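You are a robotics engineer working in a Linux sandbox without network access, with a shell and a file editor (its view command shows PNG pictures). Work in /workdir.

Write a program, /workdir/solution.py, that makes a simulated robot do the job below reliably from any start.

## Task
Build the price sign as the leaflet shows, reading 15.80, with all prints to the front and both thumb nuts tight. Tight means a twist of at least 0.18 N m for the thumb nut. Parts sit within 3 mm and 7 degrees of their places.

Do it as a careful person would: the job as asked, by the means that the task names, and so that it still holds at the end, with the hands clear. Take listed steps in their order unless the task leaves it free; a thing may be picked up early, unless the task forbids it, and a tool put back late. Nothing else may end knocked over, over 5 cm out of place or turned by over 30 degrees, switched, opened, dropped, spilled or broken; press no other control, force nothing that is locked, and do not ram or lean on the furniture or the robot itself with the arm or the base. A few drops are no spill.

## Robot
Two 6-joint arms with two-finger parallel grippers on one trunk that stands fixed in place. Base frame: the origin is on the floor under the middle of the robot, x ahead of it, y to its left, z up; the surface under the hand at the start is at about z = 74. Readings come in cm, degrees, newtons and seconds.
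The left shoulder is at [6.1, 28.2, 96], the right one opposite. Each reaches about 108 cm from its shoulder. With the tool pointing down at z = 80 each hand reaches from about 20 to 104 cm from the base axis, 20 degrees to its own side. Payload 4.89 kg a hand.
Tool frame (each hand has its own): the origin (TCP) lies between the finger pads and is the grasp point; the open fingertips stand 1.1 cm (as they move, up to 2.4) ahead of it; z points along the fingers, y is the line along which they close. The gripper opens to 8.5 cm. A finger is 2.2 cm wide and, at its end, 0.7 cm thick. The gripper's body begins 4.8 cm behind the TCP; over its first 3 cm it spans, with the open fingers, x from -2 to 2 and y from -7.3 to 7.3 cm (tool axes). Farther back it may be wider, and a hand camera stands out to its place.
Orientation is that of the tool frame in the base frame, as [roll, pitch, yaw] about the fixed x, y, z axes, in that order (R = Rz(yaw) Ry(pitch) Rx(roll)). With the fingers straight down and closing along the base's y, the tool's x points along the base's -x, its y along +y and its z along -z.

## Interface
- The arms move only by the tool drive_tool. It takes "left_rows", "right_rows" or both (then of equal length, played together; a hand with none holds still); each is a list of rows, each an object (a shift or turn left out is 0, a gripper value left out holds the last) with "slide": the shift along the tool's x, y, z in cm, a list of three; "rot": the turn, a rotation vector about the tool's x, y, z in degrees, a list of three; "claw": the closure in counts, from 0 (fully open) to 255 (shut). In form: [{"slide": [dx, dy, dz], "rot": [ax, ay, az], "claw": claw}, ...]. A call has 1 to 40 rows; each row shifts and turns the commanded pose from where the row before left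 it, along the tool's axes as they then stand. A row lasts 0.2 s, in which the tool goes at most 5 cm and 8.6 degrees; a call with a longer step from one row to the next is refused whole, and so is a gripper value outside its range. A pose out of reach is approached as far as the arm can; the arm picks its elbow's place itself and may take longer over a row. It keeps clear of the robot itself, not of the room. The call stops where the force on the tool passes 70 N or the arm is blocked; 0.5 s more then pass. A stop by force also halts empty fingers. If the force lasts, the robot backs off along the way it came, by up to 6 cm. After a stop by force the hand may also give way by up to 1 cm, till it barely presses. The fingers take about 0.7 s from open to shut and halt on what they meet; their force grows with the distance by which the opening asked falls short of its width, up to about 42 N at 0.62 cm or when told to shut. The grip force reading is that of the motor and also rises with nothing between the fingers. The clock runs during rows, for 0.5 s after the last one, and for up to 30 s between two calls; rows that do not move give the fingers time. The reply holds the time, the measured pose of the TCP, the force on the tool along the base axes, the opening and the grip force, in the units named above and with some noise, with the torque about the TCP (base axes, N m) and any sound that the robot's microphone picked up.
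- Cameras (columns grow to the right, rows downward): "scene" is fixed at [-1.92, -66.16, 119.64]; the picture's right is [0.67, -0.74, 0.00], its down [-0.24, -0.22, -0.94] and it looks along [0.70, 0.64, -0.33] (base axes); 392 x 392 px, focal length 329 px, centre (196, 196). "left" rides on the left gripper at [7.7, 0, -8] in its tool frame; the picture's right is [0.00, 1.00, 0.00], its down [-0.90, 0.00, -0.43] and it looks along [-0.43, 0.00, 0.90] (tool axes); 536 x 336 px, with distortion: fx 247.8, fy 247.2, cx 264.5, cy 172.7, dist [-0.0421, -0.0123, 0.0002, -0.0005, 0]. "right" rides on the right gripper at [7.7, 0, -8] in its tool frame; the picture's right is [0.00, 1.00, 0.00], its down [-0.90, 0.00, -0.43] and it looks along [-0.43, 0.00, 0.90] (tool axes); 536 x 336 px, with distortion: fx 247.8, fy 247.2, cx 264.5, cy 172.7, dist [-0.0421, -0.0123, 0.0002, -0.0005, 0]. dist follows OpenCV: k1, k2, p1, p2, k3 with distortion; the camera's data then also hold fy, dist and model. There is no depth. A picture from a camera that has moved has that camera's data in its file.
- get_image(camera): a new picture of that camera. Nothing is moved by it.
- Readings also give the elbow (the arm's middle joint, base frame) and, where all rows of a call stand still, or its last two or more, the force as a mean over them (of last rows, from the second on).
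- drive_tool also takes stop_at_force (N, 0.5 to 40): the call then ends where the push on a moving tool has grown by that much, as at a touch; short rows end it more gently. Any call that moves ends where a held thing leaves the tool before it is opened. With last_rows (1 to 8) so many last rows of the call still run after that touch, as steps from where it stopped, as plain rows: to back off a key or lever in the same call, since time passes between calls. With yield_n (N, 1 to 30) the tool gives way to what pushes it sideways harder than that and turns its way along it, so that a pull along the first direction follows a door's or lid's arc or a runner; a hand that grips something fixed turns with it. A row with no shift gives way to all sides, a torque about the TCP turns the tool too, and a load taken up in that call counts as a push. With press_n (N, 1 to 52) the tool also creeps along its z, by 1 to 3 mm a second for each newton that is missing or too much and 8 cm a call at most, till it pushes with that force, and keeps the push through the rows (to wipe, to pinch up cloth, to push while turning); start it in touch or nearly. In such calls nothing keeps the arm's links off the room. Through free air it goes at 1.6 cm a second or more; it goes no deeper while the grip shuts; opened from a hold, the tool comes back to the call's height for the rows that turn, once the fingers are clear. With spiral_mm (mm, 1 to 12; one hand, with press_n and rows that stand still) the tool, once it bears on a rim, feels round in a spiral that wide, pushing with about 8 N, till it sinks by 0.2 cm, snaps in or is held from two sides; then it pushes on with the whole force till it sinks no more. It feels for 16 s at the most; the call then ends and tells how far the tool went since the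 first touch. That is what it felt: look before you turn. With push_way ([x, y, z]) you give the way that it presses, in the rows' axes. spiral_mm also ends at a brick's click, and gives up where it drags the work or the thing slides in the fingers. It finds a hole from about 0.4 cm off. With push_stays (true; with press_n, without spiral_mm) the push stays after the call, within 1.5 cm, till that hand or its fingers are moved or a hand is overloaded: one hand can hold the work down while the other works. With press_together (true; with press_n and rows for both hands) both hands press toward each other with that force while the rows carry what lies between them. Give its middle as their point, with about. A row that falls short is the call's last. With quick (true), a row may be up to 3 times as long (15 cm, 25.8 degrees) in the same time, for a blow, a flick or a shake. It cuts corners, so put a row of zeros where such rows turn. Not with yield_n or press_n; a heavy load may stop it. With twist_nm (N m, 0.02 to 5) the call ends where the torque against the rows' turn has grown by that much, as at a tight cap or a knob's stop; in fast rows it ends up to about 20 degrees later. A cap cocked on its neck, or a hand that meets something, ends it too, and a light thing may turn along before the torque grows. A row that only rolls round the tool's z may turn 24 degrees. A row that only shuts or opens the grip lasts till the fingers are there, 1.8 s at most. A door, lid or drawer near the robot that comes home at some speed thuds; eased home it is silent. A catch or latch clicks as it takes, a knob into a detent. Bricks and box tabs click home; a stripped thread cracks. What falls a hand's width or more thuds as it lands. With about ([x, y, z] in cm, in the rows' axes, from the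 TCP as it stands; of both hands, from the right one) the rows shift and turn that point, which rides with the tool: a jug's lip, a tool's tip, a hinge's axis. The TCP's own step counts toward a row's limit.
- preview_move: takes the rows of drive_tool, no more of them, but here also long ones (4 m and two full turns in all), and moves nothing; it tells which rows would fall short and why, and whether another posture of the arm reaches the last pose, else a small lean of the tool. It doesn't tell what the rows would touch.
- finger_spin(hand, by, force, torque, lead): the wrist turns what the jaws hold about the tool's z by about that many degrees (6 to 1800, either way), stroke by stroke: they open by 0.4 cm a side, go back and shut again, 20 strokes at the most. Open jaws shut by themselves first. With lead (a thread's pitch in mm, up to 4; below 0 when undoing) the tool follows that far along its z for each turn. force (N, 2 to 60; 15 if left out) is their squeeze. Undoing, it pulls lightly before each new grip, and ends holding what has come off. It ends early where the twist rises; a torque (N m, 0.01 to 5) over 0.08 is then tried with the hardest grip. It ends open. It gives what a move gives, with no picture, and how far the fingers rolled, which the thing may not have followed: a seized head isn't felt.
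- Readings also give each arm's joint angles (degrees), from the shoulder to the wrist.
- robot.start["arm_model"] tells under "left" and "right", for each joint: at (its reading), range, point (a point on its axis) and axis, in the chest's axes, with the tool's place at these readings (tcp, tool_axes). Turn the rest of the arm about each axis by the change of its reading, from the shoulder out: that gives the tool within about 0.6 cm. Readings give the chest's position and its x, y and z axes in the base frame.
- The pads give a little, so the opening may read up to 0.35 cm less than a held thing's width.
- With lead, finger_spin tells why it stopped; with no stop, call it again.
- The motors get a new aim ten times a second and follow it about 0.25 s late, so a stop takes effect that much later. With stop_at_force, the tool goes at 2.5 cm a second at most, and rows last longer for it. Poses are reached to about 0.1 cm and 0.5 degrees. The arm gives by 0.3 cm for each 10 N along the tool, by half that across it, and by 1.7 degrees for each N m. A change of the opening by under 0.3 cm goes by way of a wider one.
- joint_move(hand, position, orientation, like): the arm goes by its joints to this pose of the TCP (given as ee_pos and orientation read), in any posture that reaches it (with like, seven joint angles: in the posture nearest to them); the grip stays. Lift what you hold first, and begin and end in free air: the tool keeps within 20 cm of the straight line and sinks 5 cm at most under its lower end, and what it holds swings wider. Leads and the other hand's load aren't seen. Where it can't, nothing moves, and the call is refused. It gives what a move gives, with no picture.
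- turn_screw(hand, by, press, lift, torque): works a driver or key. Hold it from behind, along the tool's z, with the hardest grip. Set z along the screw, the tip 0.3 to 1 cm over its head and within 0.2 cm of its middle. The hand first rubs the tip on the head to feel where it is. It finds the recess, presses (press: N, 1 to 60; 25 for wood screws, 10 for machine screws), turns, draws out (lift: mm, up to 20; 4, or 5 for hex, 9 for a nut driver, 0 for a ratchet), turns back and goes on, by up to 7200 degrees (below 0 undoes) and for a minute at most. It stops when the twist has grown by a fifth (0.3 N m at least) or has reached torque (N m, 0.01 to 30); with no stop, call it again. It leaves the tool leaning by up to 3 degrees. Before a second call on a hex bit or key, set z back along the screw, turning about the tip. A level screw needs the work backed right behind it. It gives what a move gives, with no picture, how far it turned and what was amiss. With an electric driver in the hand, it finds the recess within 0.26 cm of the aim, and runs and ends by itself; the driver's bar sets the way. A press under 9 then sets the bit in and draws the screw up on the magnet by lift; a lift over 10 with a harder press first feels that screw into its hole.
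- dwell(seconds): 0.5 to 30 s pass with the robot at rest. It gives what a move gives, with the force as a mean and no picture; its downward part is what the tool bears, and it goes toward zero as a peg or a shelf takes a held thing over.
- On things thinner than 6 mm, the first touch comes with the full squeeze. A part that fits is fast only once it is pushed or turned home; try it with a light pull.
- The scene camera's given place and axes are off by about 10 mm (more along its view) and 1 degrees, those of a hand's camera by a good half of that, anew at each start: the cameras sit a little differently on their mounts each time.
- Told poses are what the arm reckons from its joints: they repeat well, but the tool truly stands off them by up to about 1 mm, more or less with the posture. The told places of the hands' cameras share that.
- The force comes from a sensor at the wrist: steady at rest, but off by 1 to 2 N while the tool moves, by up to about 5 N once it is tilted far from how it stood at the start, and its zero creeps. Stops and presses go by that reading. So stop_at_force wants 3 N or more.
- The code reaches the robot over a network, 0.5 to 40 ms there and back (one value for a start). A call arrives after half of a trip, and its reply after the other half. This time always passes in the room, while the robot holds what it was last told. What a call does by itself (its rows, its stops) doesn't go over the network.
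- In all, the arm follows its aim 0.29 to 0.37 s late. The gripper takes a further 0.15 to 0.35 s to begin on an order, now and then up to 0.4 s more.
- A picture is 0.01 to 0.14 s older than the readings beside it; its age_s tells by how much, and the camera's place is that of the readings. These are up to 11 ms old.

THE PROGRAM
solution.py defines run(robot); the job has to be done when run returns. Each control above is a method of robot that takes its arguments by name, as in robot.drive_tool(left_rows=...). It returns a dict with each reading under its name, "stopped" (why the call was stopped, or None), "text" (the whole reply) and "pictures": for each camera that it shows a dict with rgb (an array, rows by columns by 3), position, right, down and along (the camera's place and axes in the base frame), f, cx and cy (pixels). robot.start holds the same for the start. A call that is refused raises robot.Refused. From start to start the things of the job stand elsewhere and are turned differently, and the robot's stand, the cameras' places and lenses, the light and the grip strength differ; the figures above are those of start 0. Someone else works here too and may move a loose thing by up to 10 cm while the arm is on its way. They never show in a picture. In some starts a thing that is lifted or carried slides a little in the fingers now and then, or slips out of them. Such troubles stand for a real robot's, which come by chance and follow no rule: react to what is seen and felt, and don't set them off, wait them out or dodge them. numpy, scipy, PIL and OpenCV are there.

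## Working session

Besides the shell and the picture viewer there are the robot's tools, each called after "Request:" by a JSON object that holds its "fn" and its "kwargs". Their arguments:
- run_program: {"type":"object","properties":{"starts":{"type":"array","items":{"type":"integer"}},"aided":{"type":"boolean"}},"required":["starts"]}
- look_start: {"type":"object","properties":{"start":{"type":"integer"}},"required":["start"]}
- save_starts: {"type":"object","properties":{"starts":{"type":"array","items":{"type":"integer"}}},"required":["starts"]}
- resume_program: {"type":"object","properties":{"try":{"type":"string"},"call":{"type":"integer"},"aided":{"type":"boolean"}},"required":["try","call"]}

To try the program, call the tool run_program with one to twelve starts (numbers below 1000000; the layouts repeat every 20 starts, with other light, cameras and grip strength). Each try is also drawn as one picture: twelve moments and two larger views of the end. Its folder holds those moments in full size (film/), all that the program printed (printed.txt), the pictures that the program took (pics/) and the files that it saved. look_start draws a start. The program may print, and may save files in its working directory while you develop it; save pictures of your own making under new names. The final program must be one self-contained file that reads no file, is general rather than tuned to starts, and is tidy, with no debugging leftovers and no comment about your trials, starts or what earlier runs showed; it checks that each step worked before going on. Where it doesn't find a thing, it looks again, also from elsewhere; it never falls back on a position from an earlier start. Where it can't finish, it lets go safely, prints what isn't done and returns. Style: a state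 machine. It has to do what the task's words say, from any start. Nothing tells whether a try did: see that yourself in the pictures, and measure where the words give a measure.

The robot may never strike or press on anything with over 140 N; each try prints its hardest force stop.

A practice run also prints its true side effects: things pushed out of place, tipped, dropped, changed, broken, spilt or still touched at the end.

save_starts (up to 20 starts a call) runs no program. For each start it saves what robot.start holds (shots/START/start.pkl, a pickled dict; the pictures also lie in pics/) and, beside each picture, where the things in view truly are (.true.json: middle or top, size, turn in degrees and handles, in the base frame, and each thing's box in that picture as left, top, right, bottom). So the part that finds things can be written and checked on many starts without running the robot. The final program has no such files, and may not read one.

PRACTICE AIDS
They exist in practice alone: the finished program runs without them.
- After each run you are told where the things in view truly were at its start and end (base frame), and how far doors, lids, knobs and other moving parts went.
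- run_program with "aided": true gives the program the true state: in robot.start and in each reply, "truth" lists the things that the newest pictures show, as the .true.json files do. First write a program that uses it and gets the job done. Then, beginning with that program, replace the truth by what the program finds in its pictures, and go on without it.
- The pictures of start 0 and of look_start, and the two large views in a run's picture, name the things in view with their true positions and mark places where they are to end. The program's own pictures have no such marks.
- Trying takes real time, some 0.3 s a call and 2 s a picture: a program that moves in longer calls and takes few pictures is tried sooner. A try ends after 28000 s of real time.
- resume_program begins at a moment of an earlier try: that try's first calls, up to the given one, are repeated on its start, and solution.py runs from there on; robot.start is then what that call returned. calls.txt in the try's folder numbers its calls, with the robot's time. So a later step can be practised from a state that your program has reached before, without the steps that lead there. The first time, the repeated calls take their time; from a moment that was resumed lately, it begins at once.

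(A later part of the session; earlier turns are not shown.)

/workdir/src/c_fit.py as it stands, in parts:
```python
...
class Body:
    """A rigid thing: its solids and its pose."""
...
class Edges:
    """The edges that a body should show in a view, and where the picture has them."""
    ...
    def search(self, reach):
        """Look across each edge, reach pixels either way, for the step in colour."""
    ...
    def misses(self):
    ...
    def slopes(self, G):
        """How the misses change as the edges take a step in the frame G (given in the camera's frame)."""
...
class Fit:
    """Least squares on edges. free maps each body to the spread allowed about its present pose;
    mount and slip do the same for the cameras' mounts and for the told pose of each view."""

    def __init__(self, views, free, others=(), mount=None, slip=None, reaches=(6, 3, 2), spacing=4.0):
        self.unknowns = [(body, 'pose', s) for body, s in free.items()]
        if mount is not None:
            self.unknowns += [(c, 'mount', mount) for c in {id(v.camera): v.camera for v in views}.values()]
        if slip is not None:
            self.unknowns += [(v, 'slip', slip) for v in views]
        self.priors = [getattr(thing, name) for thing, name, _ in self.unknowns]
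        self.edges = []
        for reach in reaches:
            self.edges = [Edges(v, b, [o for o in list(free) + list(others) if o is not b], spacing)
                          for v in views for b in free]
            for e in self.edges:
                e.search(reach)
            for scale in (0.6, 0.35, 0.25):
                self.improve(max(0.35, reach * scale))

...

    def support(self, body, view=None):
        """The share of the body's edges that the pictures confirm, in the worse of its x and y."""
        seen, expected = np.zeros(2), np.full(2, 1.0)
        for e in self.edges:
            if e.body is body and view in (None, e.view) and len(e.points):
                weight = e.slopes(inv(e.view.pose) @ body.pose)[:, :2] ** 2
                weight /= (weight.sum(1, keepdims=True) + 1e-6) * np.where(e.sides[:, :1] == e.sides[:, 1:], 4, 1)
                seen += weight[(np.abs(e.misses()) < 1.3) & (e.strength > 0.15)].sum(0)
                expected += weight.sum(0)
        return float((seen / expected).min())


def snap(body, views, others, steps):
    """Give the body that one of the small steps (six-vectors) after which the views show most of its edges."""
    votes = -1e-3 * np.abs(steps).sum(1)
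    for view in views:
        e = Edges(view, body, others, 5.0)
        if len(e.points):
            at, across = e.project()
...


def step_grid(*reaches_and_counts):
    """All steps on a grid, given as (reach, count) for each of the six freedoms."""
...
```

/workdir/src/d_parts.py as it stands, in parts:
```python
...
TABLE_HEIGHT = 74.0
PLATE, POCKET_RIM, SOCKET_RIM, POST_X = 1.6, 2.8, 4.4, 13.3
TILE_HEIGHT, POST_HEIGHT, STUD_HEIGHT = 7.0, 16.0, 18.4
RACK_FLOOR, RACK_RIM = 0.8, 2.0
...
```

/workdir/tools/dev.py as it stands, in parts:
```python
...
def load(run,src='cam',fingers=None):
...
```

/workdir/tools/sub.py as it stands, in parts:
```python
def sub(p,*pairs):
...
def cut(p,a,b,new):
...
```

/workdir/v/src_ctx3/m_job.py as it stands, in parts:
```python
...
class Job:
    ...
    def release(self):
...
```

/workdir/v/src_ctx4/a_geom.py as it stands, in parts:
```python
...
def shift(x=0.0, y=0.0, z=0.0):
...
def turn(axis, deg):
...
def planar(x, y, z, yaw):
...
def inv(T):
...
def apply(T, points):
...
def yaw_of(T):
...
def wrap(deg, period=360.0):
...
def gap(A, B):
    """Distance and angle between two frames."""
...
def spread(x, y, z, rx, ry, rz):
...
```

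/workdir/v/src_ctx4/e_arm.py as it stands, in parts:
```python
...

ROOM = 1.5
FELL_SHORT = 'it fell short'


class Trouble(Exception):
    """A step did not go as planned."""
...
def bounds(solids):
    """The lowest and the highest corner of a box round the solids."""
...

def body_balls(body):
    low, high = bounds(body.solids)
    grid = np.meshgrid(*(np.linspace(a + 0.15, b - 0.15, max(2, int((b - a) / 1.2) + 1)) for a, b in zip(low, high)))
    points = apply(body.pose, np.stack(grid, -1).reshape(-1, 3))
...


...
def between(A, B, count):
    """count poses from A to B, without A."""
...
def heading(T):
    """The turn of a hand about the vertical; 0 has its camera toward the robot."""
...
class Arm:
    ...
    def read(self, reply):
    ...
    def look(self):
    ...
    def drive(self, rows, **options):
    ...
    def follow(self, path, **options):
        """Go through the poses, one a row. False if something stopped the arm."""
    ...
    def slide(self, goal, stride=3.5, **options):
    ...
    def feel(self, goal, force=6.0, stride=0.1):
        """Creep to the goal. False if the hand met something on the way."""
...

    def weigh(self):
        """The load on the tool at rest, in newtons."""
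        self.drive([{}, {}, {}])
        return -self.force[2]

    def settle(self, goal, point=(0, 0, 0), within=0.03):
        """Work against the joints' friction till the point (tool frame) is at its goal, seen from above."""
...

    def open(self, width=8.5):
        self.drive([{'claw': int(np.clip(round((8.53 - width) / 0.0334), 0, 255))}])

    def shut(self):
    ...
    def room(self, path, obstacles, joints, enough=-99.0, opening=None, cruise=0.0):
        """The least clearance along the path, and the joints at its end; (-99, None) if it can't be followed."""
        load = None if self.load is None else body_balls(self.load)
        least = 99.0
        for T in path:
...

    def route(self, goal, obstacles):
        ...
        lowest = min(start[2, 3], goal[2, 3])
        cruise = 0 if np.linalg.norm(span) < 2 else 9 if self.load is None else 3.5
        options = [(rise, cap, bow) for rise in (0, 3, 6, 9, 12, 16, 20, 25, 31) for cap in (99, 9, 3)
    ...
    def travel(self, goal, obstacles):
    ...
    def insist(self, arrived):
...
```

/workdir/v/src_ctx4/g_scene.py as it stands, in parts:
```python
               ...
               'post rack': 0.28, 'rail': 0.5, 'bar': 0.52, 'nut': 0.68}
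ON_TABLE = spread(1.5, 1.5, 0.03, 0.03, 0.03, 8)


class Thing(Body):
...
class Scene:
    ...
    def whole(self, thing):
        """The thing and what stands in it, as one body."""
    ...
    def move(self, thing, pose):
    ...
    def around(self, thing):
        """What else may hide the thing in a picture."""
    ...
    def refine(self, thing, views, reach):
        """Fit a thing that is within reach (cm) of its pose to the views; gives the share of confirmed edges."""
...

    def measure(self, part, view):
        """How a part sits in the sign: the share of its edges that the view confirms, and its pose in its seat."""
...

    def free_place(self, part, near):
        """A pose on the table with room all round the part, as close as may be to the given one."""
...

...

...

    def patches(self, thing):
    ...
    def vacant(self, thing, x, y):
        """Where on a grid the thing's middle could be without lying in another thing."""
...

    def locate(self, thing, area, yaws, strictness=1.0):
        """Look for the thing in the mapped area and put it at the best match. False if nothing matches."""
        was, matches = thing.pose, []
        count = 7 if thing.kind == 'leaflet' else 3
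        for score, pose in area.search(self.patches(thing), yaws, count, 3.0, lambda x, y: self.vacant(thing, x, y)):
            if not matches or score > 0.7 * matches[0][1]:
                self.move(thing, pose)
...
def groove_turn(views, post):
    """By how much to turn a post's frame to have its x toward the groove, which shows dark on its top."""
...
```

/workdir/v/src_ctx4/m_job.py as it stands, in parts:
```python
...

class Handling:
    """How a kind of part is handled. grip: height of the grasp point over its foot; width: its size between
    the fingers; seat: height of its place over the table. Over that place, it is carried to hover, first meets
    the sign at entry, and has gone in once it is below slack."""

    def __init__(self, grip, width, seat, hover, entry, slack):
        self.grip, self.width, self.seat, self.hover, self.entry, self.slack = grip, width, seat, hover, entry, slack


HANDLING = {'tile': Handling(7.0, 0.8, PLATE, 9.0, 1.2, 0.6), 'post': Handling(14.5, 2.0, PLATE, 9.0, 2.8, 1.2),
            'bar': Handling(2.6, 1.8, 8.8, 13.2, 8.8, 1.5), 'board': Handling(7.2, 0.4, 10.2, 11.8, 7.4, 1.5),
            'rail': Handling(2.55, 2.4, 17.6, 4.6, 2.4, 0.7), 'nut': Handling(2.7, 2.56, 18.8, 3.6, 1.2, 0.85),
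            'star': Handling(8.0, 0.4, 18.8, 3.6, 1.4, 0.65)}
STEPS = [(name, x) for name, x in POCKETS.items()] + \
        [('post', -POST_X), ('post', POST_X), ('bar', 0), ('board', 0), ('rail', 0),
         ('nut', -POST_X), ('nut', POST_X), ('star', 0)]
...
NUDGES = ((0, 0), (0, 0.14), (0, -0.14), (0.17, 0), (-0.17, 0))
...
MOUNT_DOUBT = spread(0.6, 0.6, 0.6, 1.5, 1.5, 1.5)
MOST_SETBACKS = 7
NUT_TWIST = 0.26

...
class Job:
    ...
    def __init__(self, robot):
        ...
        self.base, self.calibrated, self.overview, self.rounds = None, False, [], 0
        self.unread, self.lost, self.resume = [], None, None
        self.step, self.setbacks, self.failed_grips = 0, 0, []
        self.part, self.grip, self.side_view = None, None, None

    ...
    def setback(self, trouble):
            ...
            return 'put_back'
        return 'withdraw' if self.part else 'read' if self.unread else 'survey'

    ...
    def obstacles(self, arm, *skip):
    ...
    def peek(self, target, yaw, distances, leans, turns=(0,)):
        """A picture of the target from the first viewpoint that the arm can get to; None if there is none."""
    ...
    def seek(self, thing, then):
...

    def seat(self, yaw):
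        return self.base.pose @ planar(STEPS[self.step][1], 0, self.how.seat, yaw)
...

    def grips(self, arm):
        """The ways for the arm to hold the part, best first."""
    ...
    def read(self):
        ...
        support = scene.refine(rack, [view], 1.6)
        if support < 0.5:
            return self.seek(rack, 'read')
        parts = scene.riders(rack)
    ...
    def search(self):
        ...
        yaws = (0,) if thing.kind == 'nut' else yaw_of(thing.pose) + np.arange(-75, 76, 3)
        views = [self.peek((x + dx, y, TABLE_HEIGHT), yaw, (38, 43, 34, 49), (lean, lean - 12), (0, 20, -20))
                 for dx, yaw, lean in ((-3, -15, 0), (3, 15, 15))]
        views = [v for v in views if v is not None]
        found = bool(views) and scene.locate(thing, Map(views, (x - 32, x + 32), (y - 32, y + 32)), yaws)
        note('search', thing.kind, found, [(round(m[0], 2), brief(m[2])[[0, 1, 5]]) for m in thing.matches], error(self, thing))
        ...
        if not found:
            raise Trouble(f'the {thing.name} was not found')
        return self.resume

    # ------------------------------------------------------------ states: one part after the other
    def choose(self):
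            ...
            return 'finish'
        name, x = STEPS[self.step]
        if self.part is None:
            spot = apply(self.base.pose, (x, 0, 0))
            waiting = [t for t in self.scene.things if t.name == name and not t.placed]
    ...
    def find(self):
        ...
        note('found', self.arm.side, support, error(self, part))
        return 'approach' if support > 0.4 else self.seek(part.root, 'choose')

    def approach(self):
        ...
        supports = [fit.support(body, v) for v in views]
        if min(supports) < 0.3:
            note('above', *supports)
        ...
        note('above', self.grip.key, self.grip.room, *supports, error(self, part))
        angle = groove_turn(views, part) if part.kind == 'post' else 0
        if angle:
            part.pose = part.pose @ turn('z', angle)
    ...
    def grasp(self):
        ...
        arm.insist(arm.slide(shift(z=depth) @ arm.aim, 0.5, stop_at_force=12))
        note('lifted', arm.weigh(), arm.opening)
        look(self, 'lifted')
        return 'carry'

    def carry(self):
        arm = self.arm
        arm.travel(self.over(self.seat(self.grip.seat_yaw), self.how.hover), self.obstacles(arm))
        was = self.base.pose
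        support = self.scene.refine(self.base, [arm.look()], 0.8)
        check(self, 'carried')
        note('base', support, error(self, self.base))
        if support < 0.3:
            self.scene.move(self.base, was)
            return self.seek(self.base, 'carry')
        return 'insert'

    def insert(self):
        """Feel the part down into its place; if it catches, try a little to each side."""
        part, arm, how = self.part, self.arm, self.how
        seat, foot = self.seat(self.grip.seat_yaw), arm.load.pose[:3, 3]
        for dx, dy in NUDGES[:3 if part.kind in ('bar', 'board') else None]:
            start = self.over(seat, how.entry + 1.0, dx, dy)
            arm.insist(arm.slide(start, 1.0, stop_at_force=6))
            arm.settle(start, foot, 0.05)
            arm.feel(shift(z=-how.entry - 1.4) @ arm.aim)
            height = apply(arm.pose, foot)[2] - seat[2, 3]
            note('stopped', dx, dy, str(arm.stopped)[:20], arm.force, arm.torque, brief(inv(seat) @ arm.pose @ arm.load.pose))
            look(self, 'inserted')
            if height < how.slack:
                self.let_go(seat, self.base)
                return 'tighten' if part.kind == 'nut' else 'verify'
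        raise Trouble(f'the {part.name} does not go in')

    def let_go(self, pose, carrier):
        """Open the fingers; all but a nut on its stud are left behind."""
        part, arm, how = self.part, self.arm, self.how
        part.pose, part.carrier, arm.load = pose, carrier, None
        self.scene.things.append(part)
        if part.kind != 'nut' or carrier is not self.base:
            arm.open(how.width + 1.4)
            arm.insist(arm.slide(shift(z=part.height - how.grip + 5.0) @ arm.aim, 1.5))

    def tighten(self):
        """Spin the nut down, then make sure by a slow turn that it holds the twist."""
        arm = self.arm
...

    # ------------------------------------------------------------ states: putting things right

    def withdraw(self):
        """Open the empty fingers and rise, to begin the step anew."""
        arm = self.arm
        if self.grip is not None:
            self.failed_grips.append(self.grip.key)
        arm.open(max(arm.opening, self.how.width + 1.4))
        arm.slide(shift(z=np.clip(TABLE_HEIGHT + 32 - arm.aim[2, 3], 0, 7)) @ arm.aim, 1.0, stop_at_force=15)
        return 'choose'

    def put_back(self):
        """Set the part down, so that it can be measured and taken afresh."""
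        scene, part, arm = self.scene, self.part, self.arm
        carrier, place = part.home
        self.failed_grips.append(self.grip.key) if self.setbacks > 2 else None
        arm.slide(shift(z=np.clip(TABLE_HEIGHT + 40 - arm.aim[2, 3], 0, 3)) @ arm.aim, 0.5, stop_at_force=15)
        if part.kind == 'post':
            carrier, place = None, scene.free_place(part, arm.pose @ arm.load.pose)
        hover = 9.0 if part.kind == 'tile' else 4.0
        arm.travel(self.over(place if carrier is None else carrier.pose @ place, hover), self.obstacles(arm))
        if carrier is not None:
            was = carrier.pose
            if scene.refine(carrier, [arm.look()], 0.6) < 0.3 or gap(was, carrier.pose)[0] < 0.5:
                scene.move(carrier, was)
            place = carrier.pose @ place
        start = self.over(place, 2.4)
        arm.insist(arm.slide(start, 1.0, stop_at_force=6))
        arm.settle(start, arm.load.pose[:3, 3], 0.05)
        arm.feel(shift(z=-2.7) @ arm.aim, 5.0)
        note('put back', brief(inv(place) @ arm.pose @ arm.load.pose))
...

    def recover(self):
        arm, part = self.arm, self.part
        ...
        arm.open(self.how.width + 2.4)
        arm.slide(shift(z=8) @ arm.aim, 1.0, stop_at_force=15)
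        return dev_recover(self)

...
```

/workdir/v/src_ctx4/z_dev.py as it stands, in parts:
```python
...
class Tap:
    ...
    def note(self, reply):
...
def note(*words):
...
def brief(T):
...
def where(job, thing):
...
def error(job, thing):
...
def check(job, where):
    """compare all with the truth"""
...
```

```bash
cd /workdir
cat > /tmp/e.py <<'E'
exec(open('/workdir/tools/sub.py').read())
# ---- fit
cut('src/c_fit.py', "    def support(self", "def snap", '''    def support(self, body, view=None):
        """The share of the body's edges that the pictures confirm, in the worse of its x and y.
        Mere folds count less than changes of colour, and a way that shows hardly any edges does not count."""
        seen, expected = np.zeros(2), np.full(2, 1.0)
        for e in self.edges:
            if e.body is body and view in (None, e.view) and len(e.points):
                weight = e.slopes(inv(e.view.pose) @ body.pose)[:, :2] ** 2
                weight /= (weight.sum(1, keepdims=True) + 1e-6) * np.where(e.sides[:, :1] == e.sides[:, 1:], 4, 1)
                seen += weight[(np.abs(e.misses()) < 1.3) & (e.strength > 0.15)].sum(0)
                expected += weight.sum(0)
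        return float((seen / expected)[expected >= min(5.0, expected.max())].min())


''')
# ---- arm
sub('src/e_arm.py', '''    def weigh(self):
        """The load on the tool at rest, in newtons."""
        self.drive([{}, {}, {}])
        return -self.force[2]

''', '''    def rise(self, height, stride=1.5):
        """Go straight up, also from a touch."""
        self.insist(self.slide(shift(z=height) @ self.aim, stride, stop_at_force=30))

''',
'''        load = None if self.load is None else body_balls(self.load)
''', '''        load = None if self.load is None else body_balls(self.load, SAG)
''',
'''def body_balls(body):
    low, high = bounds(body.solids)
''', '''def body_balls(body, sag=0.0):
    """A body as small balls, lengthened downward by sag."""
    low, high = bounds(body.solids)
    low[2] -= sag
''',
"ROOM = 1.5\n", "ROOM = 1.5\nSAG = 2.0\n", "9 if self.load is None else 3.5", "9 if self.load is None else 2.5")
# ---- scene
cut('src/g_scene.py', "    def measure(self", "    def free_place", '''    def confirm(self, thing, view):
        """Touch up a thing's pose if the view shows it about there; else leave it and give False."""
        was, body = thing.pose, self.whole(thing)
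        fit = Fit([view], {body: spread(0.15, 0.15, 0.03, 0.03, 0.03, 0.4)}, self.around(thing), reaches=(4, 2.5))
        self.move(thing, planar(*body.pose[:2, 3], TABLE_HEIGHT, yaw_of(body.pose)))
        note('confirm', fit.support(body))
        if fit.support(body) > SURE or self.refine(thing, [view], 1.0) > SURE:
            return True
        self.move(thing, was)
        return False

    def measure(self, part, views, steps, allowed):
        """How a part sits in its carrier: the share of its edges that the views confirm, and its pose in its place."""
        Fit(views, {}, slip=spread(0.15, 0.15, 0.1, 0.2, 0.2, 0.3), known=[self.whole(part.carrier)],
            others=self.around(part.carrier), reaches=(4, 2.5))
        body, others = Body(part.solids, part.pose), self.around(part)
        snap(body, views, others, steps)
        fit = Fit(views, {body: allowed}, others, reaches=(3, 2))
        return fit.support(body), inv(part.pose) @ body.pose

''')
sub('src/g_scene.py', "ON_TABLE = spread(1.5, 1.5, 0.03, 0.03, 0.03, 8)\n", "ON_TABLE = spread(1.5, 1.5, 0.03, 0.03, 0.03, 8)\nSURE = 0.46\n",
'''    def locate(self, thing, area, yaws, strictness=1.0):
        """Look for the thing in the mapped area and put it at the best match. False if nothing matches."""
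        was, matches = thing.pose, []
        count = 7 if thing.kind == 'leaflet' else 3
        for score, pose in area.search(self.patches(thing), yaws, count, 3.0, lambda x, y: self.vacant(thing, x, y)):
''', '''    def locate(self, thing, area, yaws, strictness=1.0, within=999.0):
        """Look for the thing in the mapped area and put it at the best match. False if nothing matches."""
        was, matches = thing.pose, []

        def allowed(x, y):
            return self.vacant(thing, x, y) & (np.hypot(x - was[0, 3], y - was[1, 3]) < within)

        for score, pose in area.search(self.patches(thing), yaws, 7 if thing.kind == 'leaflet' else 3, 3.0, allowed):
''')
sub('src/c_fit.py', '''    mount and slip do the same for the cameras' mounts and for the told pose of each view."""

    def __init__(self, views, free, others=(), mount=None, slip=None, reaches=(6, 3, 2), spacing=4.0):
''', '''    mount and slip do the same for the cameras' mounts and for the told pose of each view.
    Known bodies stay where they are, and the others only hide things."""

    def __init__(self, views, free, others=(), known=(), mount=None, slip=None, reaches=(6, 3, 2), spacing=4.0):
''', '''        self.edges = []
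        for reach in reaches:
            self.edges = [Edges(v, b, [o for o in list(free) + list(others) if o is not b], spacing)
                          for v in views for b in free]
''', '''        self.edges, bodies = [], [*free, *known]
        for reach in reaches:
            self.edges = [Edges(v, b, [o for o in [*bodies, *others] if o is not b], spacing)
                          for v in views for b in bodies]
''')
# ---- job
cut('src/m_job.py', "class Handling", "STEPS =", '''class Handling:
    """How a kind of part is handled. grip: height of the grasp point over its foot; width: its size between
    the fingers; seat: height of its place over the table. Over that place, it first meets the sign at entry,
    and has gone in once it is below slack. beside: the way to a bare spot as high as the place."""

    def __init__(self, grip, width, seat, entry, slack, beside=None):
        self.grip, self.width, self.seat, self.entry, self.slack, self.beside = grip, width, seat, entry, slack, beside
        self.hover = max(entry, PLATE + TILE_HEIGHT - seat) + SAG + 1.7


HANDLING = {'tile': Handling(7.0, 0.8, PLATE, 1.2, 0.6, (0, 2.2)), 'post': Handling(14.5, 2.0, PLATE, 2.8, 1.8, (0, 3)),
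            'bar': Handling(2.6, 1.8, 8.8, 11.2, 3.0), 'board': Handling(7.2, 0.4, 10.2, 9.8, 3.0),
            'rail': Handling(2.55, 2.4, 17.6, 2.4, 1.5), 'nut': Handling(2.7, 2.56, 18.8, 1.2, 0.85, (3, 0)),
            'star': Handling(8.0, 0.4, 18.8, 1.4, 0.65, (3.5, 0))}
''')
sub('src/m_job.py',
"        self.unread, self.lost, self.resume = [], None, None\n", "        self.unread, self.lost, self.resume = [], None, None\n        self.doubts, self.unconfirmed = 0, []\n",
"        if support < 0.5:\n            return self.seek(rack, 'read')", "        if support < SURE:\n            return self.seek(rack, 'read')",
"return 'approach' if support > 0.4 else", "return 'approach' if support > SURE else",
"        if min(supports) < 0.3:", "        if min(supports) < 0.35:",
'''        views = [self.peek((x + dx, y, TABLE_HEIGHT), yaw, (38, 43, 34, 49), (lean, lean - 12), (0, 20, -20))
                 for dx, yaw, lean in ((-3, -15, 0), (3, 15, 15))]
''', '''        views = [self.peek((x + dx, y + dy, TABLE_HEIGHT), yaw, (38, 43, 34, 49), (lean, lean - 12), (0, 20, -20))
                 for dx, dy, yaw, lean in ((-3, -9, -10, 0), (3, 9, 10, 15))]
''', "(y - 32, y + 32)), yaws)", "(y - 32, y + 32)), yaws, 0.9, 13.0)",
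'''            raise Trouble(f'the {thing.name} was not found')
        return self.resume
''', '''            self.resume = 'read' if self.unread else 'choose'
            raise Trouble(f'the {thing.name} was not found')
        self.lost = None
        return self.resume
''',
"        return 'withdraw' if self.part else 'read' if self.unread else 'survey'", "        return 'withdraw' if self.part else 'search' if self.lost else 'read' if self.unread else 'survey'",
'''        name, x = STEPS[self.step]
        if self.part is None:
''', '''        if self.lost is not None:
            return 'search'
        name, x = STEPS[self.step]
        if self.part is None:
''',
'''        angle = groove_turn(views, part) if part.kind == 'post' else 0
''', '''        if part.carrier is not None:
            support, miss = scene.measure(part, views, SLOT_STEPS, spread(0.5, 0.03, 0.03, 0.1, 0.1, 0.3))
            note('own', support, brief(miss))
            if abs(miss[0, 3]) > 0.25 and part.kind != 'post':
                part.pose = part.pose @ shift(miss[0, 3])
        if part.kind == 'nut' and part.carrier is self.base:
            return 'tighten'
        angle = groove_turn(views, part) if part.kind == 'post' else 0
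''',
"MOST_SETBACKS = 7\n", '''STILL = (0, 1)
SLOT_STEPS = step_grid((1.5, 31), STILL, STILL, STILL, STILL, STILL)
SEAT_STEPS = step_grid((0.4, 5), STILL, (1.4, 15), (6, 7), STILL, STILL)
MOST_SETBACKS = 7
''',
"        note('lifted', arm.weigh(), arm.opening)\n", "")
cut('src/m_job.py', "    def carry(self):", "    # ------------------------------------------------------------ states: putting", '''    def carry(self):
        arm = self.arm
        arm.travel(self.over(self.seat(self.grip.seat_yaw), self.how.hover), self.obstacles(arm))
        found = self.scene.confirm(self.base, arm.look())
        check(self, 'carried')
        note('base', float(found), error(self, self.base))
        return 'insert' if found else self.seek(self.base, 'carry')

    def insert(self):
        """Feel the part down into its place. If it stops early, see whether it only hangs lower in the fingers;
        if it caught on something, try a little to each side."""
        part, how = self.part, self.how
        for nudge in NUDGES[:3 if part.kind in ('bar', 'board') else None]:
            height = self.lower(self.seat(self.grip.seat_yaw, *nudge), how.entry)
            if height > how.slack and how.beside and height - self.gauge() < how.slack:
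                height = self.lower(self.seat(self.grip.seat_yaw, *nudge), how.entry)
            look(self, 'inserted')
            if height < how.slack:
                self.let_go(self.seat(self.grip.seat_yaw), self.base)
                return 'tighten' if part.kind == 'nut' else 'verify'
        raise Trouble(f'the {part.name} does not go in')

    def tighten(self):
        """Spin the nut down, then make sure by a slow turn that it holds the twist."""
        arm, how = self.arm, self.how
        goal = shift(z=0.5) @ self.part.pose @ self.grip.hold
        arm.open(how.width + 1.4)
        arm.insist(arm.feel(goal, 12, 0.3))
        arm.settle(goal, within=0.06)
        for calls in range(7):
            arm.read(self.robot.finger_spin(hand=arm.side, by=1800, force=15, torque=0.35, lead=1.0))
            arm.aim = arm.pose
            note('spin', arm.text.split('\\n')[-3:], brief(arm.pose))
            if arm.stopped or calls > 1:
                arm.shut()
                if arm.opening < how.width - 0.5:
                    raise Trouble('the nut is not on its stud')
                before = heading(arm.pose)
                arm.follow(between(arm.aim, arm.aim @ turn('z', 30), 30), twist_nm=NUT_TWIST)
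                tight = 'torque grew' in (arm.stopped or '')
                note('check', arm.opening, str(arm.stopped)[:150], before - heading(arm.pose))
                arm.open(how.width + 1.4)
                if tight:
                    arm.rise(4.0)
                    return 'verify'
        raise Trouble('the nut does not get tight')

    def verify(self):
        """Measure from above and from the side how the part sits in the sign."""
        scene, part = self.scene, self.part
        views, yaw = [self.arm.look()], wrap(yaw_of(self.base.pose) + 90, 180)
        views.append(self.peek(apply(part.pose, (0, 0, 0.5 * part.height)), yaw, (24, 28, 33), (-22, -10),
                               (0, 20, -20, 40, -40)))
        check(self, 'verify')
        support, miss = scene.measure(part, [v for v in views if v is not None], SEAT_STEPS,
                                      spread(0.3, 0.1, 0.5, 2, 1.5, 1))
        note('verify', support, brief(miss), error(self, part))
        middle = np.array([0, 0, part.height / 2])
        if support < 0.3 or np.abs(apply(miss, middle) - middle).max() > 0.28 or gap(miss, np.eye(4))[1] > 6:
            note('VERIFY FAILED')
            self.doubts += 1
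            if self.doubts < 0:
                raise Trouble(f'the {part.name} does not sit right')
            self.unconfirmed.append(part.name)
        part.placed, self.part = True, None
        self.step, self.setbacks, self.doubts, self.failed_grips = self.step + 1, 0, 0, []
        return 'choose'

''')
cut('src/m_job.py', "    def seat(self, yaw):", "    def grips(self", '''    def seat(self, yaw, dx=0.0, dy=0.0):
        return self.base.pose @ planar(STEPS[self.step][1] + dx, dy, self.how.seat, yaw)

    def over(self, place, height):
        """The tool's pose that has the held part at that height over a place."""
        return shift(z=height) @ place @ inv(self.arm.load.pose)

    def lower(self, place, entry):
        """Feel the held part down to a place, slowly from over the entry on; gives the height at which it stops."""
        arm, foot = self.arm, self.arm.load.pose[:3, 3]
        start = self.over(place, entry + SAG)
        if start[2, 3] > arm.aim[2, 3]:
            arm.rise(start[2, 3] - arm.aim[2, 3], 0.7)
        arm.insist(arm.slide(start, 1.0, stop_at_force=8))
        arm.settle(start, foot, 0.05)
        if arm.feel(shift(z=-entry - SAG - 0.8) @ arm.aim):
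            raise Trouble(f'nothing bears the {self.part.name}')
        note('stopped', str(arm.stopped)[:20], arm.force, arm.torque, brief(inv(place) @ arm.pose @ arm.load.pose))
        return apply(arm.pose, foot)[2] - place[2, 3]

    def gauge(self):
        """Touch the held part down beside its place to learn how far it has slid in the fingers."""
        dx, dy = self.how.beside
        slid = self.lower(self.seat(self.grip.seat_yaw, -dx if STEPS[self.step][1] > 0 else dx, dy), self.how.entry)
        self.arm.load.pose = self.arm.load.pose @ shift(z=-slid)
        note('SLID', slid)
        return slid

    def let_go(self, pose, carrier):
        """Open the fingers, at first only so far that they catch the part if it rocks, and rise."""
        part, arm, how = self.part, self.arm, self.how
        part.pose, part.carrier, arm.load = pose, carrier, None
        self.scene.things.append(part)
        arm.open(how.width + 0.35, wait=4)
        arm.open(how.width + 1.4)
        if part.kind != 'nut' or carrier is not self.base:
            arm.rise(part.height - how.grip + 5.0)

''')
cut('src/m_job.py', "    def withdraw(self):", "    def recover(self):", '''    def withdraw(self):
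        """Open the empty fingers and rise, to begin the step anew."""
        arm = self.arm
        if self.grip is not None:
            self.failed_grips.append(self.grip.key)
        arm.open(max(arm.opening, self.how.width + 1.4))
        arm.rise(np.clip(TABLE_HEIGHT + 32 - arm.aim[2, 3], 0, 7))
        return 'choose'

    def put_back(self):
        """Set the part down, so that it can be measured and taken afresh."""
        scene, part, arm = self.scene, self.part, self.arm
        carrier, place = part.home
        if self.setbacks > 2:
            self.failed_grips.append(self.grip.key)
        arm.rise(np.clip(TABLE_HEIGHT + 36 - arm.aim[2, 3], 0, 3), 0.7)
        if part.kind == 'post':
            carrier, place = None, scene.free_place(part, arm.pose @ arm.load.pose)
        hover = self.how.hover if part.kind == 'tile' else 5.5
        arm.travel(self.over(place if carrier is None else carrier.pose @ place, hover), self.obstacles(arm))
        if carrier is not None:
            scene.confirm(carrier, arm.look())
            place = carrier.pose @ place
        self.lower(place, 0.0 if carrier is None else RACK_RIM - RACK_FLOOR)
        self.let_go(place, carrier)
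        return 'choose'

''')
sub('src/e_arm.py', '''    def open(self, width=8.5):
        self.drive([{'claw': int(np.clip(round((8.53 - width) / 0.0334), 0, 255))}])
''', '''    def open(self, width, wait=0):
        self.drive([{'claw': int(np.clip(round((8.53 - width) / 0.0334), 0, 255))}] + [{}] * wait)
''')
sub('src/m_job.py', "        arm.slide(shift(z=8) @ arm.aim, 1.0, stop_at_force=15)\n", "        arm.rise(8)\n")
E
python /tmp/e.py; ./build.sh
```

```text
unused local crease in __init__
unused local camera in slopes
unused local bodies in __init__
unused local T in snap
unused local signs in bounds
unused local spin in between
unused local elbow in balls
unused local misfit in read_tile
unused local fit in calibrate
unused local name in choose
unused local fit in approach
```

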